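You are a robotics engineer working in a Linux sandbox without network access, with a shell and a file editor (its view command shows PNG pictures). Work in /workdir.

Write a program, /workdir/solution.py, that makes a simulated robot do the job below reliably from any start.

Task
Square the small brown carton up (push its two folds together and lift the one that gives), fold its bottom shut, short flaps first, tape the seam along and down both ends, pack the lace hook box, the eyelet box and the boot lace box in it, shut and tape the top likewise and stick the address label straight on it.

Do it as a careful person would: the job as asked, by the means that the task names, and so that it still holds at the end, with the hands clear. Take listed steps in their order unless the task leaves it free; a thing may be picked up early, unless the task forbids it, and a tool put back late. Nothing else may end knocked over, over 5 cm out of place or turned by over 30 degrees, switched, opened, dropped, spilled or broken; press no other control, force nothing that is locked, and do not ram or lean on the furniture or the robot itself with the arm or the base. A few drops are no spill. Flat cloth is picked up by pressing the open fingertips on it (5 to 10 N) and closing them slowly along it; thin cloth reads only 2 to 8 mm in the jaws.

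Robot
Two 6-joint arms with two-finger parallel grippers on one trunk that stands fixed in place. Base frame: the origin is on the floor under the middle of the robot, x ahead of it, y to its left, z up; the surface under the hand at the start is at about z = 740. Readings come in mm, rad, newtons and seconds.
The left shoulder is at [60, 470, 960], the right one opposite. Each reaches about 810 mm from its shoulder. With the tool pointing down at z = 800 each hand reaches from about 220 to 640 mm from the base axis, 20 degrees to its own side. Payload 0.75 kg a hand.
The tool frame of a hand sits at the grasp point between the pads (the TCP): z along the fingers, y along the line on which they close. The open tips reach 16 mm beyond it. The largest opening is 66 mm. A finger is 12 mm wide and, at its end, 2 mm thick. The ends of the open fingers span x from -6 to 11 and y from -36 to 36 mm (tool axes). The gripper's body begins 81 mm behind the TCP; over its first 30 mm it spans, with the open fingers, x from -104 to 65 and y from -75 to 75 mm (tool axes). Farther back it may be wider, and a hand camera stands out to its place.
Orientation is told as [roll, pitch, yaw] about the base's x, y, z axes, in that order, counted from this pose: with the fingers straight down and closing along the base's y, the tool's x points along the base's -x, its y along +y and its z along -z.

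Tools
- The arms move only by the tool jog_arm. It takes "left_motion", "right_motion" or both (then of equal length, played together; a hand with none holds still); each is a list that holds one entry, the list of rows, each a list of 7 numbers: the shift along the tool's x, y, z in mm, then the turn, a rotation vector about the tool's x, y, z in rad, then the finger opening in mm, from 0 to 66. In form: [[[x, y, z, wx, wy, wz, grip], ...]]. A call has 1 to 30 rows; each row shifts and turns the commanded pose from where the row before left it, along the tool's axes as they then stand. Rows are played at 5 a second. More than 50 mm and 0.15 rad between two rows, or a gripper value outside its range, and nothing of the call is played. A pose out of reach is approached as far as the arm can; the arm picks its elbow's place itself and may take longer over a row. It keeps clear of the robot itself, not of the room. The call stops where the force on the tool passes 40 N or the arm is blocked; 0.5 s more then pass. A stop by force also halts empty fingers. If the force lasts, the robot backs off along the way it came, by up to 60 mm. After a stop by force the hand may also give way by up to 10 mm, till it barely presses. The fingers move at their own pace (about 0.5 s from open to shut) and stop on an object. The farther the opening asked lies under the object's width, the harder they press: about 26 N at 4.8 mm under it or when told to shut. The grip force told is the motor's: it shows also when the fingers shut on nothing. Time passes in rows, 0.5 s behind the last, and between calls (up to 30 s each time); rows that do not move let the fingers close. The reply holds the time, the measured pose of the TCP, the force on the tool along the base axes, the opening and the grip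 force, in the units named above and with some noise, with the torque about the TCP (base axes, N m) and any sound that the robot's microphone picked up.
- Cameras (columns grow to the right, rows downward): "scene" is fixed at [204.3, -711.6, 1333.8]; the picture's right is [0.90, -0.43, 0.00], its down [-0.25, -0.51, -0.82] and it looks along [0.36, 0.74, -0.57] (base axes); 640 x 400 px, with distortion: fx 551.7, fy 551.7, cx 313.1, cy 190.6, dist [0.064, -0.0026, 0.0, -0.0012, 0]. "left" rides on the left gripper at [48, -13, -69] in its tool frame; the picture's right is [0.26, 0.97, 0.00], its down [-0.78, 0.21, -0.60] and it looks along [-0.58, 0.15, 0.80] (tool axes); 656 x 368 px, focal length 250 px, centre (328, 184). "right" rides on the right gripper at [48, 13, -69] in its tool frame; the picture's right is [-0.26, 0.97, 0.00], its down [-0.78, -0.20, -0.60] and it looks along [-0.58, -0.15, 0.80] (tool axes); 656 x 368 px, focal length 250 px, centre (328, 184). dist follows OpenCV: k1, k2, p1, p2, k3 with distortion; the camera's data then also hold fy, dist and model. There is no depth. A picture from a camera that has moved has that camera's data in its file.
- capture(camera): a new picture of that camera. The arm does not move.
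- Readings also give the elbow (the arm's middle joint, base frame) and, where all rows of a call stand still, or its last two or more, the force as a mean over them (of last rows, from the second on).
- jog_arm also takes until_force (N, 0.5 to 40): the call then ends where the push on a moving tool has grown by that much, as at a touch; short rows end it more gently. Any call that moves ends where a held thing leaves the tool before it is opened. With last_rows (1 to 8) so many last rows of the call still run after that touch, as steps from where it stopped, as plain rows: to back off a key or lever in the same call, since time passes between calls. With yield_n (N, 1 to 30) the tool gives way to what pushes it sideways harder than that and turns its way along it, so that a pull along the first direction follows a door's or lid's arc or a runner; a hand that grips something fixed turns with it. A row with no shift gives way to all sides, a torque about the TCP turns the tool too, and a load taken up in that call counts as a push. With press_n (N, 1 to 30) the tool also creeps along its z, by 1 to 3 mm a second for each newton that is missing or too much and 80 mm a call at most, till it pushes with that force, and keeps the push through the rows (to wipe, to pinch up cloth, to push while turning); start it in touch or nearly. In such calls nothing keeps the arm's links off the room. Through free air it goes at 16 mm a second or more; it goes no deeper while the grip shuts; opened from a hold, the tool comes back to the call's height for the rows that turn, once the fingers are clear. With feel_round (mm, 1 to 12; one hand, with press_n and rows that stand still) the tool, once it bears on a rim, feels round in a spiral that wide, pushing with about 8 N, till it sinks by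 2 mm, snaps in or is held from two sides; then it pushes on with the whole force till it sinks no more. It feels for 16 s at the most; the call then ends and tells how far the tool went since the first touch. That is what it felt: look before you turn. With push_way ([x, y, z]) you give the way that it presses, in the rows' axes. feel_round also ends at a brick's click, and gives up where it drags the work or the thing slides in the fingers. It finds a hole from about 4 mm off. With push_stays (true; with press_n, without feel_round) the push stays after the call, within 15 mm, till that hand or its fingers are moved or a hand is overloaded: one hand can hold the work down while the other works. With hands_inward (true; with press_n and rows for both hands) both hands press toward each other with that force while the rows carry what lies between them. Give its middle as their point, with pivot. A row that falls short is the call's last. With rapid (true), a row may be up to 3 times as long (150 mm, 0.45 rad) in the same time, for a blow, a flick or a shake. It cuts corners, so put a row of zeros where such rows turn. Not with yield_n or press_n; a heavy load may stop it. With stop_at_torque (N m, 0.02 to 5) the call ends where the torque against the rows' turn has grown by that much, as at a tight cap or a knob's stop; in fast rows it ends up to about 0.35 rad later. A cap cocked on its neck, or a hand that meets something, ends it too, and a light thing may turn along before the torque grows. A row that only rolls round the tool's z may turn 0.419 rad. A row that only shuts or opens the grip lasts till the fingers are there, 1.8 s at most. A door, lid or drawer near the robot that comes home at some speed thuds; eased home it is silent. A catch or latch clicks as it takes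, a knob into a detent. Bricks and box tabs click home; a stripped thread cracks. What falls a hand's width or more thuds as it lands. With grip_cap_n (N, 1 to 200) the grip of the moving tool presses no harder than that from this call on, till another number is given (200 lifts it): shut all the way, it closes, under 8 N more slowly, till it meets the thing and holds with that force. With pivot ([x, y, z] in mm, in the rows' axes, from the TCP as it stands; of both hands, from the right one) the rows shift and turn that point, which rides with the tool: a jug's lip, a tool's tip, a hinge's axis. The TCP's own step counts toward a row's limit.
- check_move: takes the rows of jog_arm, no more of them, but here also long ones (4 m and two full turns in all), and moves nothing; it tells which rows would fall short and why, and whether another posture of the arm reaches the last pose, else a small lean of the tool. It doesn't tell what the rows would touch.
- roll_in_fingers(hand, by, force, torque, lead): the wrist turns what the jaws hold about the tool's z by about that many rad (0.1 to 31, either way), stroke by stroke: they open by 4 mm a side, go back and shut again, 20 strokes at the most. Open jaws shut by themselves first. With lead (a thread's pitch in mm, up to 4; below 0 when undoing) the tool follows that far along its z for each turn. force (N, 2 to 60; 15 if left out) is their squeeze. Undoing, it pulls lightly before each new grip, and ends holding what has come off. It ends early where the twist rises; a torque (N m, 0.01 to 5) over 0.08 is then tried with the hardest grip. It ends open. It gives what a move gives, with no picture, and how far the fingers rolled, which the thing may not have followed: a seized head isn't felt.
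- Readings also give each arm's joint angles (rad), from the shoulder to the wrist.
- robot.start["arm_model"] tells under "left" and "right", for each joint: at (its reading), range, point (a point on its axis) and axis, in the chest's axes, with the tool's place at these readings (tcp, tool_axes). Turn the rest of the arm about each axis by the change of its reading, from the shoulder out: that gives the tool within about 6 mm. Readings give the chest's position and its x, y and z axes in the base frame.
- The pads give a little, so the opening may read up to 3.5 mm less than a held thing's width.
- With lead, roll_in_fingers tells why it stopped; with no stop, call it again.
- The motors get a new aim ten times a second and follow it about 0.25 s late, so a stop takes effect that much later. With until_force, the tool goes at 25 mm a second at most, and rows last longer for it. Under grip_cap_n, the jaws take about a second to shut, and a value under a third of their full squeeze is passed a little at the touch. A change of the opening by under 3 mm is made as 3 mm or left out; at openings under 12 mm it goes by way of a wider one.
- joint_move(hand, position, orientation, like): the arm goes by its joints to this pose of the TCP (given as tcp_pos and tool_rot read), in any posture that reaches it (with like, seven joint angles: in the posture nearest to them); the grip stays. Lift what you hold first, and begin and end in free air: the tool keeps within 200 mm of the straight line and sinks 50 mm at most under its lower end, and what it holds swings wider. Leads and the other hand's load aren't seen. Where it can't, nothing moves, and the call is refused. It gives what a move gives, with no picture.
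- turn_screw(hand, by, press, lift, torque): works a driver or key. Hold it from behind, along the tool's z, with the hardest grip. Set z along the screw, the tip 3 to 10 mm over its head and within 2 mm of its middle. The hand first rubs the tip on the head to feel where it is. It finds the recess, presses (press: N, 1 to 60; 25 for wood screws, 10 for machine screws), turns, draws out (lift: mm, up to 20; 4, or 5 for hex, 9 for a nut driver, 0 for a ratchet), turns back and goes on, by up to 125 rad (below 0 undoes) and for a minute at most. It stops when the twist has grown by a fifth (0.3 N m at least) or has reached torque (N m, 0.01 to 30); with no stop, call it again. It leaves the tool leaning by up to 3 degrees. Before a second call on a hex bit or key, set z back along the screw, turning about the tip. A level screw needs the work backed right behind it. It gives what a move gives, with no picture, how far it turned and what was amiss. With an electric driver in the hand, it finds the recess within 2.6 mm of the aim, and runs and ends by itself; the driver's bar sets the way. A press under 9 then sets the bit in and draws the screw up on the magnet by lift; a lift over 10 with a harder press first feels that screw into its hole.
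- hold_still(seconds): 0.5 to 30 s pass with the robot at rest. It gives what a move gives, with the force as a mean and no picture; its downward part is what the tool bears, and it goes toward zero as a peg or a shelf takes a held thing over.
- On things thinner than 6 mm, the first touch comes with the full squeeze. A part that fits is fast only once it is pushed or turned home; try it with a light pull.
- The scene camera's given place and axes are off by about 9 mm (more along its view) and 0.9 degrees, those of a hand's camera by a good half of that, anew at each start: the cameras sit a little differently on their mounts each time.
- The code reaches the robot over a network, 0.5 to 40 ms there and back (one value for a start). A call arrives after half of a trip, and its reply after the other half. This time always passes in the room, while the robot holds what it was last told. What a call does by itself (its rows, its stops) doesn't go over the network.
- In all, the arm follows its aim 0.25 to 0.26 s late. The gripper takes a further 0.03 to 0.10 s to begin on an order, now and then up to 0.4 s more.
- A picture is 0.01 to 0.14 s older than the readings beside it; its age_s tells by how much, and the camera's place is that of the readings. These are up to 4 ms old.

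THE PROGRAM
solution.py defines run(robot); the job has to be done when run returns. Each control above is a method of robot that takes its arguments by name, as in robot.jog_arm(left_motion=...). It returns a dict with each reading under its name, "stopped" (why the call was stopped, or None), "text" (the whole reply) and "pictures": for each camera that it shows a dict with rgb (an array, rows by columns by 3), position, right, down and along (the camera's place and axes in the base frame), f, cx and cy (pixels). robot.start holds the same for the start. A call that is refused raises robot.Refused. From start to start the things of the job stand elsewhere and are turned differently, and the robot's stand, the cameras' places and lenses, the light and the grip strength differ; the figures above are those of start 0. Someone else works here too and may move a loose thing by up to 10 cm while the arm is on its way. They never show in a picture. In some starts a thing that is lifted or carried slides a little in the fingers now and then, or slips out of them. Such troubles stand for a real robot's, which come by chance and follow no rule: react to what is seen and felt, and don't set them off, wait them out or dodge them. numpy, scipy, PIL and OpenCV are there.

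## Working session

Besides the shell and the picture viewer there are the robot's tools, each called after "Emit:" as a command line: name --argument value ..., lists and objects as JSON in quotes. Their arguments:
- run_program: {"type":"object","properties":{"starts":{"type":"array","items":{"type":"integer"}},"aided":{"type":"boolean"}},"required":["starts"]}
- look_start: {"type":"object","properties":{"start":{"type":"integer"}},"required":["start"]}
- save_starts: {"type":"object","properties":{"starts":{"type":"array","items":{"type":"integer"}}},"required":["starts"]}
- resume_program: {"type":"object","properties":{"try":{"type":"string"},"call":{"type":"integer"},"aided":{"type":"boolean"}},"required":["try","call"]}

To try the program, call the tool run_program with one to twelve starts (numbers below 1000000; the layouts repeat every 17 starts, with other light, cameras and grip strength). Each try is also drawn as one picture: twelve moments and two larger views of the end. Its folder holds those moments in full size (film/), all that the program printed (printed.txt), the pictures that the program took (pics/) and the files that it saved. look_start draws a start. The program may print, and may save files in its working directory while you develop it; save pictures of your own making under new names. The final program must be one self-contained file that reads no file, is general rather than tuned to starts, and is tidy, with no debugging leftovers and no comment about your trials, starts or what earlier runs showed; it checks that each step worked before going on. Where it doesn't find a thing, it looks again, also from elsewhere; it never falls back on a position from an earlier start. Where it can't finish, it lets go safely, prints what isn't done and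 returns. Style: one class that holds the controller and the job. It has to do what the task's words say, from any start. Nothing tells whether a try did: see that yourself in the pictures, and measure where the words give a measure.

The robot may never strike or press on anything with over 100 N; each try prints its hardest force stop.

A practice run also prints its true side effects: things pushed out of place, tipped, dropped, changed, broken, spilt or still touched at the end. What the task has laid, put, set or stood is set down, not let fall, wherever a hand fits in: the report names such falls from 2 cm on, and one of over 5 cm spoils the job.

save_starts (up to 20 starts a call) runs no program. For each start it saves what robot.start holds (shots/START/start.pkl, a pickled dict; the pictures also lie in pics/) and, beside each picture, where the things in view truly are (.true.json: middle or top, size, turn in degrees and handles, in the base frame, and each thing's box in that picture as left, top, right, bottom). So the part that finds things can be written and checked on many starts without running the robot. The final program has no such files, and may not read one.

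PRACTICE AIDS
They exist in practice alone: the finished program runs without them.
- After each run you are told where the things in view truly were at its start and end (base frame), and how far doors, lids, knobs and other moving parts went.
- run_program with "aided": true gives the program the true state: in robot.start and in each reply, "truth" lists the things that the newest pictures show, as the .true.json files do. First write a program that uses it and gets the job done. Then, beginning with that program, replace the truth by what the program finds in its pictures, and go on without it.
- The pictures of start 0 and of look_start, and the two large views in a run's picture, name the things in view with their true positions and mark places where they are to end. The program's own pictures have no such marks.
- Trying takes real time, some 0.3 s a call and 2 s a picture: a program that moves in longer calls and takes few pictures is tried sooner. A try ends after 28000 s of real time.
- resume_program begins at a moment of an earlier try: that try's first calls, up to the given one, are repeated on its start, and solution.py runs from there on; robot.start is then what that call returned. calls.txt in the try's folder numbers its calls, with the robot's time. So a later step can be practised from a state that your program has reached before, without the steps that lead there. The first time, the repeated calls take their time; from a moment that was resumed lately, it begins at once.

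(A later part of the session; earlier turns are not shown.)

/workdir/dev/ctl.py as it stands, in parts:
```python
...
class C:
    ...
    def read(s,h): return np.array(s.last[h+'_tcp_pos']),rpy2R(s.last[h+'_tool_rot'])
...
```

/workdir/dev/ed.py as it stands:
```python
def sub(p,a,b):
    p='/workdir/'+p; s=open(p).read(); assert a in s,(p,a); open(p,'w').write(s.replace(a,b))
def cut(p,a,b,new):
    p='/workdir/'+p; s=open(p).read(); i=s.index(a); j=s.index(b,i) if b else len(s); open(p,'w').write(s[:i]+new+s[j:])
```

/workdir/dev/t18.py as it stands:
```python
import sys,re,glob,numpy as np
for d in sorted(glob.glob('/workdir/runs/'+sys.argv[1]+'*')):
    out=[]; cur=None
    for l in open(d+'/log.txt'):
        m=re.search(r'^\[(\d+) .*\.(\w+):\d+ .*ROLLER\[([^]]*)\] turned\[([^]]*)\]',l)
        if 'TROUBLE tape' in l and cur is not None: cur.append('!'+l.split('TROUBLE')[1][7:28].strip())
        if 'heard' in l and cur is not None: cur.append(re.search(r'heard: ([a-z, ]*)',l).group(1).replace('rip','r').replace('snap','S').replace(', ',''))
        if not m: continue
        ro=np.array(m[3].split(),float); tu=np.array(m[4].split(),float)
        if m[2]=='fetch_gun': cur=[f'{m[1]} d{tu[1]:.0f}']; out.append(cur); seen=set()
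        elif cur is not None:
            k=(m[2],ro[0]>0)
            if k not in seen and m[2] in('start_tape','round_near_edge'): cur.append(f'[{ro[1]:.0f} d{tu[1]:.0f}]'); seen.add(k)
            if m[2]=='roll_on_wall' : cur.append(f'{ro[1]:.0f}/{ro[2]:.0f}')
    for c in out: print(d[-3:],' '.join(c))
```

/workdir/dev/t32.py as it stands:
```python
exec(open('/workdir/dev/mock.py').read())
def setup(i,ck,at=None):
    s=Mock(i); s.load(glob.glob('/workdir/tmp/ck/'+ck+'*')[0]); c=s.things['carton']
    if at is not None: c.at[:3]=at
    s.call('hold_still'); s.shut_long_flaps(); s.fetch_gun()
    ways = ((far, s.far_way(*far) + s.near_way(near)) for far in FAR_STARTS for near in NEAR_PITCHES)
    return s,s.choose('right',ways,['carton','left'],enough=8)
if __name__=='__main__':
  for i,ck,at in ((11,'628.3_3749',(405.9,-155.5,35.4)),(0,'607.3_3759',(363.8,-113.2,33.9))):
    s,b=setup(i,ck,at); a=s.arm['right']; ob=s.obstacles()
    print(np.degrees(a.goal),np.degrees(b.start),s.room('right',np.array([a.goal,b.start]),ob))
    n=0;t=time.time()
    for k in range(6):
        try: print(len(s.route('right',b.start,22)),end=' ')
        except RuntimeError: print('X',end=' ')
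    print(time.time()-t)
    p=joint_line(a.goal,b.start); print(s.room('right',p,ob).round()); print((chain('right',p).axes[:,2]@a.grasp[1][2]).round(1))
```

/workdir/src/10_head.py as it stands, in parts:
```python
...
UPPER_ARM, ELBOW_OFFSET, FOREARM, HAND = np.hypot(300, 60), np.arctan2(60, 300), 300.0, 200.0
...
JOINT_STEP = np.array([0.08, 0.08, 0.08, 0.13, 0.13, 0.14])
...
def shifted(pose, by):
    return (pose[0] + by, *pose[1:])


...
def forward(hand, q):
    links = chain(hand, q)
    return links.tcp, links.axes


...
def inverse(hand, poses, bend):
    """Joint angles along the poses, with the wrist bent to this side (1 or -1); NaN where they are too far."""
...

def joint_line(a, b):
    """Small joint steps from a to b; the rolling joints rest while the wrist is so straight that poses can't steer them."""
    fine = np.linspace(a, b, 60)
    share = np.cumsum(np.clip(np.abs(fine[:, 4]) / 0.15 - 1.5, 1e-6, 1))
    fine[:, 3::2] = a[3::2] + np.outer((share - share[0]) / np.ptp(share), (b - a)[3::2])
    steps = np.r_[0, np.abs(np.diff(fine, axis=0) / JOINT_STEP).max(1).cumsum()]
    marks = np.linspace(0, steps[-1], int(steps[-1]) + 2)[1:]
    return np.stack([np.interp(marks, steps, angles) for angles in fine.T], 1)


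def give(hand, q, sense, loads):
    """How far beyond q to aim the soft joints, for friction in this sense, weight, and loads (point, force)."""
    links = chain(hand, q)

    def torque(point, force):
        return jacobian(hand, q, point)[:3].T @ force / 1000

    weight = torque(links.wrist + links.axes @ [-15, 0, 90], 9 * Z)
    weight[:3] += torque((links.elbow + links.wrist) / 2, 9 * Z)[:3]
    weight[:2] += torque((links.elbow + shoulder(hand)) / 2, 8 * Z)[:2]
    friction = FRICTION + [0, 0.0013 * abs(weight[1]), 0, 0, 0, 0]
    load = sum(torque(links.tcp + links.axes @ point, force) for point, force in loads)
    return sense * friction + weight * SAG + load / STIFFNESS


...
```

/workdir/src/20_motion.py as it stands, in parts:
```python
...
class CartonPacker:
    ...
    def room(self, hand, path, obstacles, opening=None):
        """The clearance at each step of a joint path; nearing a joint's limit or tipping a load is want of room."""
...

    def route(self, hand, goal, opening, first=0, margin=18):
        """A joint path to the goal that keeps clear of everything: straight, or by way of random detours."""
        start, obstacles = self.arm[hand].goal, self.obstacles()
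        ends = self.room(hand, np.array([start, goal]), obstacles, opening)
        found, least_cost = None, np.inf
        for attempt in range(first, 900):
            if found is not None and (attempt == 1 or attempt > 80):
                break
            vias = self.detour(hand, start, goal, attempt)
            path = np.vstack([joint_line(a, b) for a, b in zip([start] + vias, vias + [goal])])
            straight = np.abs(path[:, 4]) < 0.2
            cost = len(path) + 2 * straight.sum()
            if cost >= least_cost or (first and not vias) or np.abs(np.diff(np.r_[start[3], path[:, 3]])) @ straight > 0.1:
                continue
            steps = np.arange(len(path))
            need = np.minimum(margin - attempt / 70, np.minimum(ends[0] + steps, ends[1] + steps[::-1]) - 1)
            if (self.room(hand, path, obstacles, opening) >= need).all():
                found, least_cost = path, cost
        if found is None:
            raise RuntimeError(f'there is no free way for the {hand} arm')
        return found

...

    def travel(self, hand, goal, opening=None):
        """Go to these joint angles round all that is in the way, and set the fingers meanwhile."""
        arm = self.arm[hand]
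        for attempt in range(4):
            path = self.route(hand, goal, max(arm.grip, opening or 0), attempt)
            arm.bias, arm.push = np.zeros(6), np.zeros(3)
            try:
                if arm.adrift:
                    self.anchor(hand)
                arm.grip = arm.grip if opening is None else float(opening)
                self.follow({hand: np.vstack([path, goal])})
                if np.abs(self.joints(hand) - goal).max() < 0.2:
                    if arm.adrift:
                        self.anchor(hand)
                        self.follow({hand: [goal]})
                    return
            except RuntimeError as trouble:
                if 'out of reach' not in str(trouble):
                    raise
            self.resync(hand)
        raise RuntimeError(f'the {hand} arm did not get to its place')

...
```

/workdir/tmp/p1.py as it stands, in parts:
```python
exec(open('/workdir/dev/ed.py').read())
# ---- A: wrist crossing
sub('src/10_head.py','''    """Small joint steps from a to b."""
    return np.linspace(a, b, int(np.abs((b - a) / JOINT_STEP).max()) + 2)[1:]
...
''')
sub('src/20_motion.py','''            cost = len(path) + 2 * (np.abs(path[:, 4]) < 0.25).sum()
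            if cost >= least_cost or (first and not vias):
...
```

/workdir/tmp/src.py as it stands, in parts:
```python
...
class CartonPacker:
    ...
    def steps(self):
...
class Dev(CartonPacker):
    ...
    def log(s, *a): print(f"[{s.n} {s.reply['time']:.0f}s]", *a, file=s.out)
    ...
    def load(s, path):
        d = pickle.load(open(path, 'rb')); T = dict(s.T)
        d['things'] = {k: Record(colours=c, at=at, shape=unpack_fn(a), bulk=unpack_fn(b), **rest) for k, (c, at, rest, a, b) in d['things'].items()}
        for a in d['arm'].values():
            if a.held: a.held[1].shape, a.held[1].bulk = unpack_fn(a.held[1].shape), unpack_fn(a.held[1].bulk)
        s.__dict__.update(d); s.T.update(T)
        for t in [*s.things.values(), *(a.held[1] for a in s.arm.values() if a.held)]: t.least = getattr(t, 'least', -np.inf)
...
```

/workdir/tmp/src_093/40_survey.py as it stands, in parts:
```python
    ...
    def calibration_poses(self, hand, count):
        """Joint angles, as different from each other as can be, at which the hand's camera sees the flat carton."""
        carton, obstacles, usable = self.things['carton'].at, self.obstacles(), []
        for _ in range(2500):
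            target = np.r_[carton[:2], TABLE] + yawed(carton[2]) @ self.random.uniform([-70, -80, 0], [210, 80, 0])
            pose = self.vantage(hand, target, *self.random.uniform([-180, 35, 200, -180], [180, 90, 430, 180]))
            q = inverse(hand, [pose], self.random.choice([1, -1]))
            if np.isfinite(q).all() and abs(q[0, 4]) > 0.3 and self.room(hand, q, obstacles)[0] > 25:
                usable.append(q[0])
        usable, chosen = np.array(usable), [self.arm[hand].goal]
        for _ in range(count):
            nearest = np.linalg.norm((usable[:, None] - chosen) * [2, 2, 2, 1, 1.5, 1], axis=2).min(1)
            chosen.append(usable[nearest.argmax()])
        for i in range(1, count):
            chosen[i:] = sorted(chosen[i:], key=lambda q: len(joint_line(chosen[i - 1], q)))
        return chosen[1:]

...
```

```bash
cd /workdir; python3 - <<'E'
exec(open('/workdir/dev/ed.py').read())
cut('src/20_motion.py','    def route(self','    def travel(','''    def route(self, hand, goal, opening, direct=True, margin=18):
        """A joint path to the goal that keeps clear of everything: straight, or by via points found from both ends."""
        ends, obstacles = np.array([self.arm[hand].goal, goal]), self.obstacles()
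        at_ends = self.room(hand, ends, obstacles, opening)

        def free(a, b):
            path = joint_line(a, b)
            need = np.minimum(margin, (at_ends - 1 + steps(path[:, None], ends)).min(1))
            rolled_straight = np.abs(np.diff(np.r_[a[3], path[:, 3]])) @ (np.abs(path[:, 4]) < 0.2)
            return rolled_straight < 0.1 and (self.room(hand, path, obstacles, opening) >= need).all()

        def length(vias):
            return sum(steps(a, b) + 10 * (a[4] * b[4] < 0) for a, b in zip(vias, vias[1:]))

        def extended(tree, via):
            nearest = sorted(tree, key=lambda vias: length(vias) + 1.5 * length([vias[-1], via]))[:3]
            return next(([*vias, via] for vias in nearest if free(vias[-1], via)), None)

        trees, found = [[[end]] for end in ends], [ends] if direct and free(*ends) else []
        for attempt in range(0 if found else 900):
            via = self.via_point(hand, ends, min(1.0, 0.3 + attempt / 150))
            if abs(via[4]) > 0.3 and free(via, via):
                head, tail = grown = [extended(tree, via) for tree in trees]
                for tree, vias in zip(trees, grown):
                    tree += [vias] if vias else []
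                found += [head + tail[-2::-1]] if head and tail else []
            if found and attempt > 70:
                break
            margin -= 0.014
        if not found:
            raise RuntimeError(f'there is no free way for the {hand} arm')
        vias = min(found, key=length)
        return np.vstack([joint_line(a, b) for a, b in zip(vias, vias[1:])])

    def via_point(self, hand, ends, scale):
        """Random joint angles above one end of a route, or off its middle."""
        if self.random.random() < 0.5:
            q = ends[self.random.integers(2)]
            lift = (Z + self.random.normal(0, 0.4, 3)) * self.random.uniform(0, 260) * scale
            via = inverse(hand, [shifted(forward(hand, q), lift)], np.sign(q[4]))[0]
            return np.r_[via[:3], q[3:]] if abs(via[4]) < 0.3 or np.abs(via - q)[3:].max() > 0.7 else via
        middle = ends[0] + (ends[1] - ends[0]) * self.random.random(6)
        return middle + scale * self.random.normal([0, -0.4, 0, 0, 0, 0], [0.3, 0.4, 0.4, 0.8, 0.8, 0.8])

''')
sub('src/20_motion.py',"max(arm.grip, opening or 0), attempt)","max(arm.grip, opening or 0), attempt == 0)")
cut('src/10_head.py','def joint_line(','def give(','''def steps(a, b):
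    """How many rows it takes from joint angles a to b."""
    return np.abs((b - a) / JOINT_STEP).max(-1)


def joint_line(a, b):
    """Small joint steps from a to b; the rolling joints rest while the wrist is so straight that poses can't steer them."""
    fine = np.linspace(a, b, 60)
    share = np.cumsum(np.clip(np.abs(fine[:, 4]) / 0.15 - 1.5, 1e-6, 1))
    fine[:, 3::2] = a[3::2] + np.outer((share - share[0]) / np.ptp(share), (b - a)[3::2])
    done = np.r_[0, steps(fine[:-1], fine[1:]).cumsum()]
    marks = np.linspace(0, done[-1], int(done[-1]) + 2)[1:]
    return np.stack([np.interp(marks, done, angles) for angles in fine.T], 1)


''')
for f in ('src/10_head.py','src/20_motion.py'):
    t=open(f).read().replace('def steps(a, b)','def row_count(a, b)').replace('steps(fine','row_count(fine').replace('steps(path[:, None]','row_count(path[:, None]').replace('sum(steps(a, b)','sum(row_count(a, b)'); open(f,'w').write(t)
sub('src/40_survey.py',"len(joint_line(chosen[i - 1], q))","row_count(chosen[i - 1], q)")
E
python3 dev/t32.py | grep -v "^\[ *[-0-9. ]*\]$"; time dev/mall.sh
```

```text
[  8.5   1.8 161.5  11.3 -38.5  -3.9] [30.8 24.2 49.3 30.  83.8 81.6] [12.3 27.3]
42 43 40 39 36 35 12.271583795547485
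[-20.1   9.2 147.6 -53.6 -38.5  22.8] [38.1 20.5 55.1 26.6 77.8 88.2] [-11.7  26.1]
32 35 30 32 32 36 8.017412900924683
0 ok drag[-45. -27.] B[10. 30.  4.] U[ 389. -150.   25.] T[0. 0. 0.] 993s cpu17
1 ok drag[-12.   3.] B[10.  0.  4.] U[ 399. -180.   25.] T[0. 0. 0.] 981s cpu12
2 ok drag[ -7. -18.] B[10.  0.  4.] U[ 399. -180.   25.] T[0. 0. 0.] 970s cpu18
3 ok drag[-25.  37.] B[10.  0.  4.] U[ 399. -180.   25.] T[0. 0. 0.] 1041s cpu18
4 ok drag[-11.   1.] B[ 10. -10.   4.] U[ 379. -230.   25.] T[0. 0. 0.] 1031s cpu39
5 ok drag[-0. -1.] B[10.  0.  4.] U[ 379. -210.   25.] T[0. 0. 0.] 927s cpu28
6 ok drag[-6. 27.] B[10.  0.  4.] U[ 399. -180.   25.] T[0. 0. 0.] 1010s cpu16
7 ok drag[-10. -30.] B[10.  0.  4.] U[ 399. -180.   25.] T[0. 0. 0.] 1047s cpu16
8 ok drag[ 0. -1.] B[10.  0.  4.] U[ 399. -180.   25.] T[0. 0. 0.] 1031s cpu12
9 ok drag[-18.  20.] B[10.  0.  4.] U[ 399. -180.   25.] T[0. 0. 0.] 1028s cpu17
10 ok drag[ 20. -17.] B[10.  0.  4.] U[ 379. -210.   25.] T[0. 0. 0.] 965s cpu28
11 ok drag[-3.  9.] B[20. 20.  4.] U[ 389. -140.   25.] T[0. 0. 0.] 1025s cpu19
12 ok drag[-38. -11.] B[10.  0.  4.] U[ 379. -170.   29.] T[0. 0. 0.] 992s cpu14
13 ok drag[-10. -33.] B[10.  0.  4.] U[ 399. -180.   25.] T[0. 0. 0.] 983s cpu15
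14 ok drag[-0. -1.] B[10.  0.  4.] U[ 369. -220.   25.] T[0. 0. 0.] 968s cpu28
15 ok drag[-52.  53.] B[10.  0.  4.] U[ 399. -180.   25.] T[0. 0. 0.] 1051s cpu17
16 ok drag[-52.  21.] B[ 20. -20.   0.] U[ 369. -200.   25.] T[ 30. -20.  -8.] 981s cpu23
real	3m16.732s
user	5m3.670s
sys	0m4.086s
```

```bash
cd /workdir; python3 - <<'E'
import pickle,numpy as np,re,glob
np.set_printoptions(precision=0,suppress=True,linewidth=200)
T=[t for t in pickle.load(open('/workdir/runs/093_start137/trace.pkl','rb')) if t['h']=='right' and 296<=t['n']<=316]
for t in T: print(t['n'],t['who'],t['rows'],np.degrees(t['cmd']),np.degrees(t['q']))
E
python3 dev/t18.py 093 | cut -c1-260
```

```text
296 play 10 [ 37. -26. 113.  27.  63.  81.] [ 37. -26. 113.  27.  63.  80.]
297 play 11 [ 38. -41. 126.  27.  60.  81.] [ 38. -41. 125.  27.  60.  79.]
298 play 12 [ 41. -58. 137.  24.  59.  85.] [ 41. -58. 137.  24.  59.  82.]
299 play 3 [ 46. -67. 143.  22.  49.  83.] [ 46. -66. 143.  20.  50.  85.]
301 play 6 [ 89. -75. 145. -25.  54. 135.] [ 65. -75. 145.   2.  50. 108.]
302 play 4 [ 89. -77. 149. -26.  51. 136.] [ 74. -76. 149.  -8.  48. 118.]
303 play 3 [ 80. -78. 152. -17.  47. 127.] [ 77. -77. 152. -11.  47. 122.]
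304 play 3 [ 79. -78. 154. -19.  43. 125.] [ 77. -78. 154. -15.  44. 124.]
305 play 3 [ 87. -79. 154. -29.  45. 134.] [ 79. -78. 155. -17.  43. 126.]
306 play 3 [ 96. -79. 155. -40.  49. 144.] [ 82. -79. 155. -21.  43. 130.]
307 play 3 [107. -80. 155. -50.  55. 154.] [ 84. -79. 156. -24.  42. 132.]
308 play 3 [118. -80. 156. -58.  63. 163.] [ 86. -79. 156. -27.  42. 136.]
309 play 3 [130. -80. 157. -65.  72. 170.] [ 87. -80. 156. -29.  42. 138.]
310 play 3 [ 64. -75. 151.   1.  44. 106.] [ 63. -75. 152.   3.  46. 104.]
311 play 3 [ 90. -72. 151. -28.  46. 140.] [ 85. -72. 152. -21.  46. 134.]
312 play 3 [121. -76. 156. -62.  63. 169.] [108. -75. 155. -47.  54. 159.]
313 play 3 [ 90. -72. 151. -28.  46. 140.] [ 80. -71. 151. -14.  46. 127.]
314 play 5 [ 13. -76. 152.  45.  69.  53.] [ 17. -75. 151.  40.  69.  58.]
315 play 6 [ 13. -66. 128.  42.  78.  64.] [ 25. -64. 128.  32.  74.  74.]
316 travel 20 [-11. -21. 146. -31.   1.  45.] [-11. -21. 146. -28.   1.  42.]
136 291 d-1 !there is no free way
136 355 d-1 !there is no room for !the left arm cannot r !the left arm cannot r
137 275 d-1 [-8 d-0] r -6/-47 -16/-14 -15/-8 -22/-11 -20/-13 -8/-13 r -6/-14 r rrr r rr rr [34 d1] 33/-35 35/-37 34/-34 34/-32 33/-33 34/-29 26/-49 40/-50 35/-31 45/-54 17/-49 !the right arm cannot S
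137 390 d-1 [-12 d-1] r -10/-45 -14/-10 -13/-7 r -15/-7 r rr r rr r [-10 d-4] -8/-22 r -7/-23 r -8/-50 S
137 731 d-2 [-11 d-1] r -9/-43 r -5/-7 r rrr r r rr [-10 d-2] -7/-26 -9/-26 r -9/-23 r -13/-53 SrS
139 287 d1 [4 d1] r 5/-44 r r -2/-13 r rrr r r rr [10 d1] r 10/-30 r 12/-54 S
139 640 d2 [14 d2] r 13/-45 r 15/-12 r rrr r r rr [10 d1] 11/-18 r 10/-18 r 10/-50 S
141 268 d-0 [-1 d0] r -3/-46 r -3/-14 r rr rr r r [-6 d-1] r -6/-12 r -6/-41 S
141 576 d0 [10 d3] r 14/-44 r 10/-9 r rrr r rr r [10 d2] 10/-18 r 10/-18 r 9/-48 S
142 269 d3 [15 d4] 17/-50 17/-46 16/-47 r 14/-46 r -1/-20 r rr r rr rr [16 d4] 20/-24 20/-27 18/-28 19/-27 18/-27 18/-21 18/-36 34/-35 35/-22 35/-35 6/-36 r 7/-19 r 1/-40 r S !the move was stopped !there is no room for !the move was stopped !the move was stopp
146 292 d-0 [-7 d-1] r -6/-50 r -7/-16 r rr rr r rr [6 d-1] r 1/-24 r r 0/-54 S
146 609 d-1 [-5 d-0] r -4/-45 r r -2/-11 r rr rr r rr [-6 d-2] -4/-26 r -6/-26 rSr -10/-55 S
147 284 d1 !there is no free way
147 345 d1 [5 d1] 5/-44 4/-41 3/-41 r 3/-42 r 1/-17 r r rr r rr [11 d1] r 11/-26 r 14/-50 S
147 752 d-1 [-6 d-1] r -7/-40 r -4/-5 r rr r rr r [-10 d-1] r -9/-19 r -12/-49 S
149 286 d2 [10 d3] r 14/-40 r 0/-8 r rrr rr r r [14 d2] r 11/-13 r 12/-42 S
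149 627 d2 [10 d2] r 9/-44 r 12/-9 r rr r rr r [4 d1] 6/-17 5/-19 r 7/-18 r 4/-46 S
150 271 d-0 [-1 d-0] r -0/-49 r -5/-16 r rrr r rr r [-4 d-2] -3/-20 r -2/-22 r -6/-48 S
150 594 d0 [-2 d-0] r -2/-46 r 1/-12 r rr rr rr r [-2 d-1] -2/-17 -5/-17 r -3/-16 r -6/-44 S
151 279 d1 [0 d1] 3/-21 3/-19 2/-19 r 2/-20 r r 10/11 r Sr r rr rr [4 d1] !the right arm cannot S
151 401 d2 [11 d2] r 11/-42 r 1/-11 r rrr r rr r [14 d0] r 14/-29 16/-57 16/-52 18/-46 22/-73 39/-70 41/-44 37/-71 15/-72 r 5/-41 S
151 741 d2 [38 d9] 40/-32 39/-33 40/-33 40/-33 41/-33 39/-33 36/-34 51/-34 52/-37 50/-37 25/-35 25/-38 24/-40 7/-37 r 8/-40 r 5/-8 r rrr r rr r [15 d8] r 14/-25 13/-24 15/-22 r 15/-22 r 12/-52 SrS
152 273 d0 [-3 d0] -4/-46 r -4/-45 r -4/-14 r rr rr rr r [-2 d-1] -2/-24 -1/-23 r -1/-21 r -6/-54 S
152 592 d3 [11 d3] 13/-41 r 13/-41 r 13/-7 r rr r rr r [2 d1] 2/-17 2/-15 r 3/-15 r -0/-48 S
```

```bash
cd /workdir; cat > dev/t33.py <<'E'
import pickle,glob,re,sys
exec(open('/workdir/src/10_head.py').read())
for d in sorted(glob.glob('/workdir/runs/%s_*'%sys.argv[1])):
    T={t['n']:t for t in pickle.load(open(d+'/trace.pkl','rb')) if t['h']=='right'}; lat={}; out=[]
    for l in open(d+'/log.txt'):
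        m=re.match(r'\[(\d+) .*?\.(\w+):.*ROLLER\[([^]]*)\].*axle\[([^]]*)\]',l)
        if m and int(m[1]) in T:
            r=np.array(m[3].split(),float); q=T[int(m[1])]['cmd']; o=UPPER_ARM*np.sin(q[1]+ELBOW_OFFSET)+FOREARM*np.sin(q[1]+q[2])
            if m[2]=='roll_on_top': lat=r[1]; first=True
            if m[2]=='roll_on_wall' and r[0]<0 and first: first=False; out.append(f"top {lat:.0f} wall {r[1]:.0f} out {o:.0f} waist {np.degrees(q[0]):.0f}")
    print(d[-3:],' | '.join(out))
E
python3 dev/t33.py 093; python3 dev/t33.py 091
```

```text
136 
137 top 11 wall 33 out 8 waist 79 | top -11 wall -8 out 44 waist -20 | top -10 wall -7 out 149 waist -36
139 top 9 wall 10 out 28 waist -29 | top 9 wall 11 out 164 waist -38
141 top -4 wall -6 out 38 waist -26 | top 10 wall 10 out 164 waist -33
142 top 14 wall 20 out 25 waist -28
143 
146 top -0 wall 1 out 25 waist -18 | top -7 wall -4 out 156 waist -38
147 top 6 wall 11 out 68 waist -9 | top -10 wall -9 out 164 waist -36
149 top 13 wall 11 out 35 waist -23 | top 5 wall 6 out 159 waist -35
150 top -5 wall -3 out 26 waist -14 | top -2 wall -2 out 174 waist -41
151 top 10 wall 14 out 27 waist -29 | top 13 wall 14 out 185 waist -44
152 top -2 wall -2 out 49 waist -27 | top 5 wall 2 out 152 waist -37
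119 top -7 wall -4 out 52 waist -29 | top -9 wall -11 out 162 waist -33
123 top -9 wall -5 out 30 waist -19
124 top -12 wall -11 out 38 waist -27
125 top 4 wall 10 out 17 waist -22 | top -7 wall -4 out 39 waist -24
126 top 3 wall -0 out 62 waist -21 | top 0 wall 4 out 148 waist -35
127 
128 top 2 wall 9 out 20 waist -14 | top 4 wall 3 out 154 waist -38
129 top -5 wall -4 out 30 waist -18 | top 2 wall 5 out 170 waist -35
130 top -10 wall -8 out 46 waist -11 | top -83 wall -113 out 158 waist -36
131 top -81 wall -112 out 25 waist -28 | top 2 wall 1 out 72 waist -8
132 
134 
```

```bash
cd /workdir && wc -l src/*.py
```

```text
   336 src/10_head.py
   350 src/20_motion.py
   213 src/30_vision.py
   132 src/40_survey.py
   262 src/50_square.py
   387 src/60_shut.py
   209 src/70_pack.py
    57 src/80_job.py
     4 src/90_run.py
  1950 total
```

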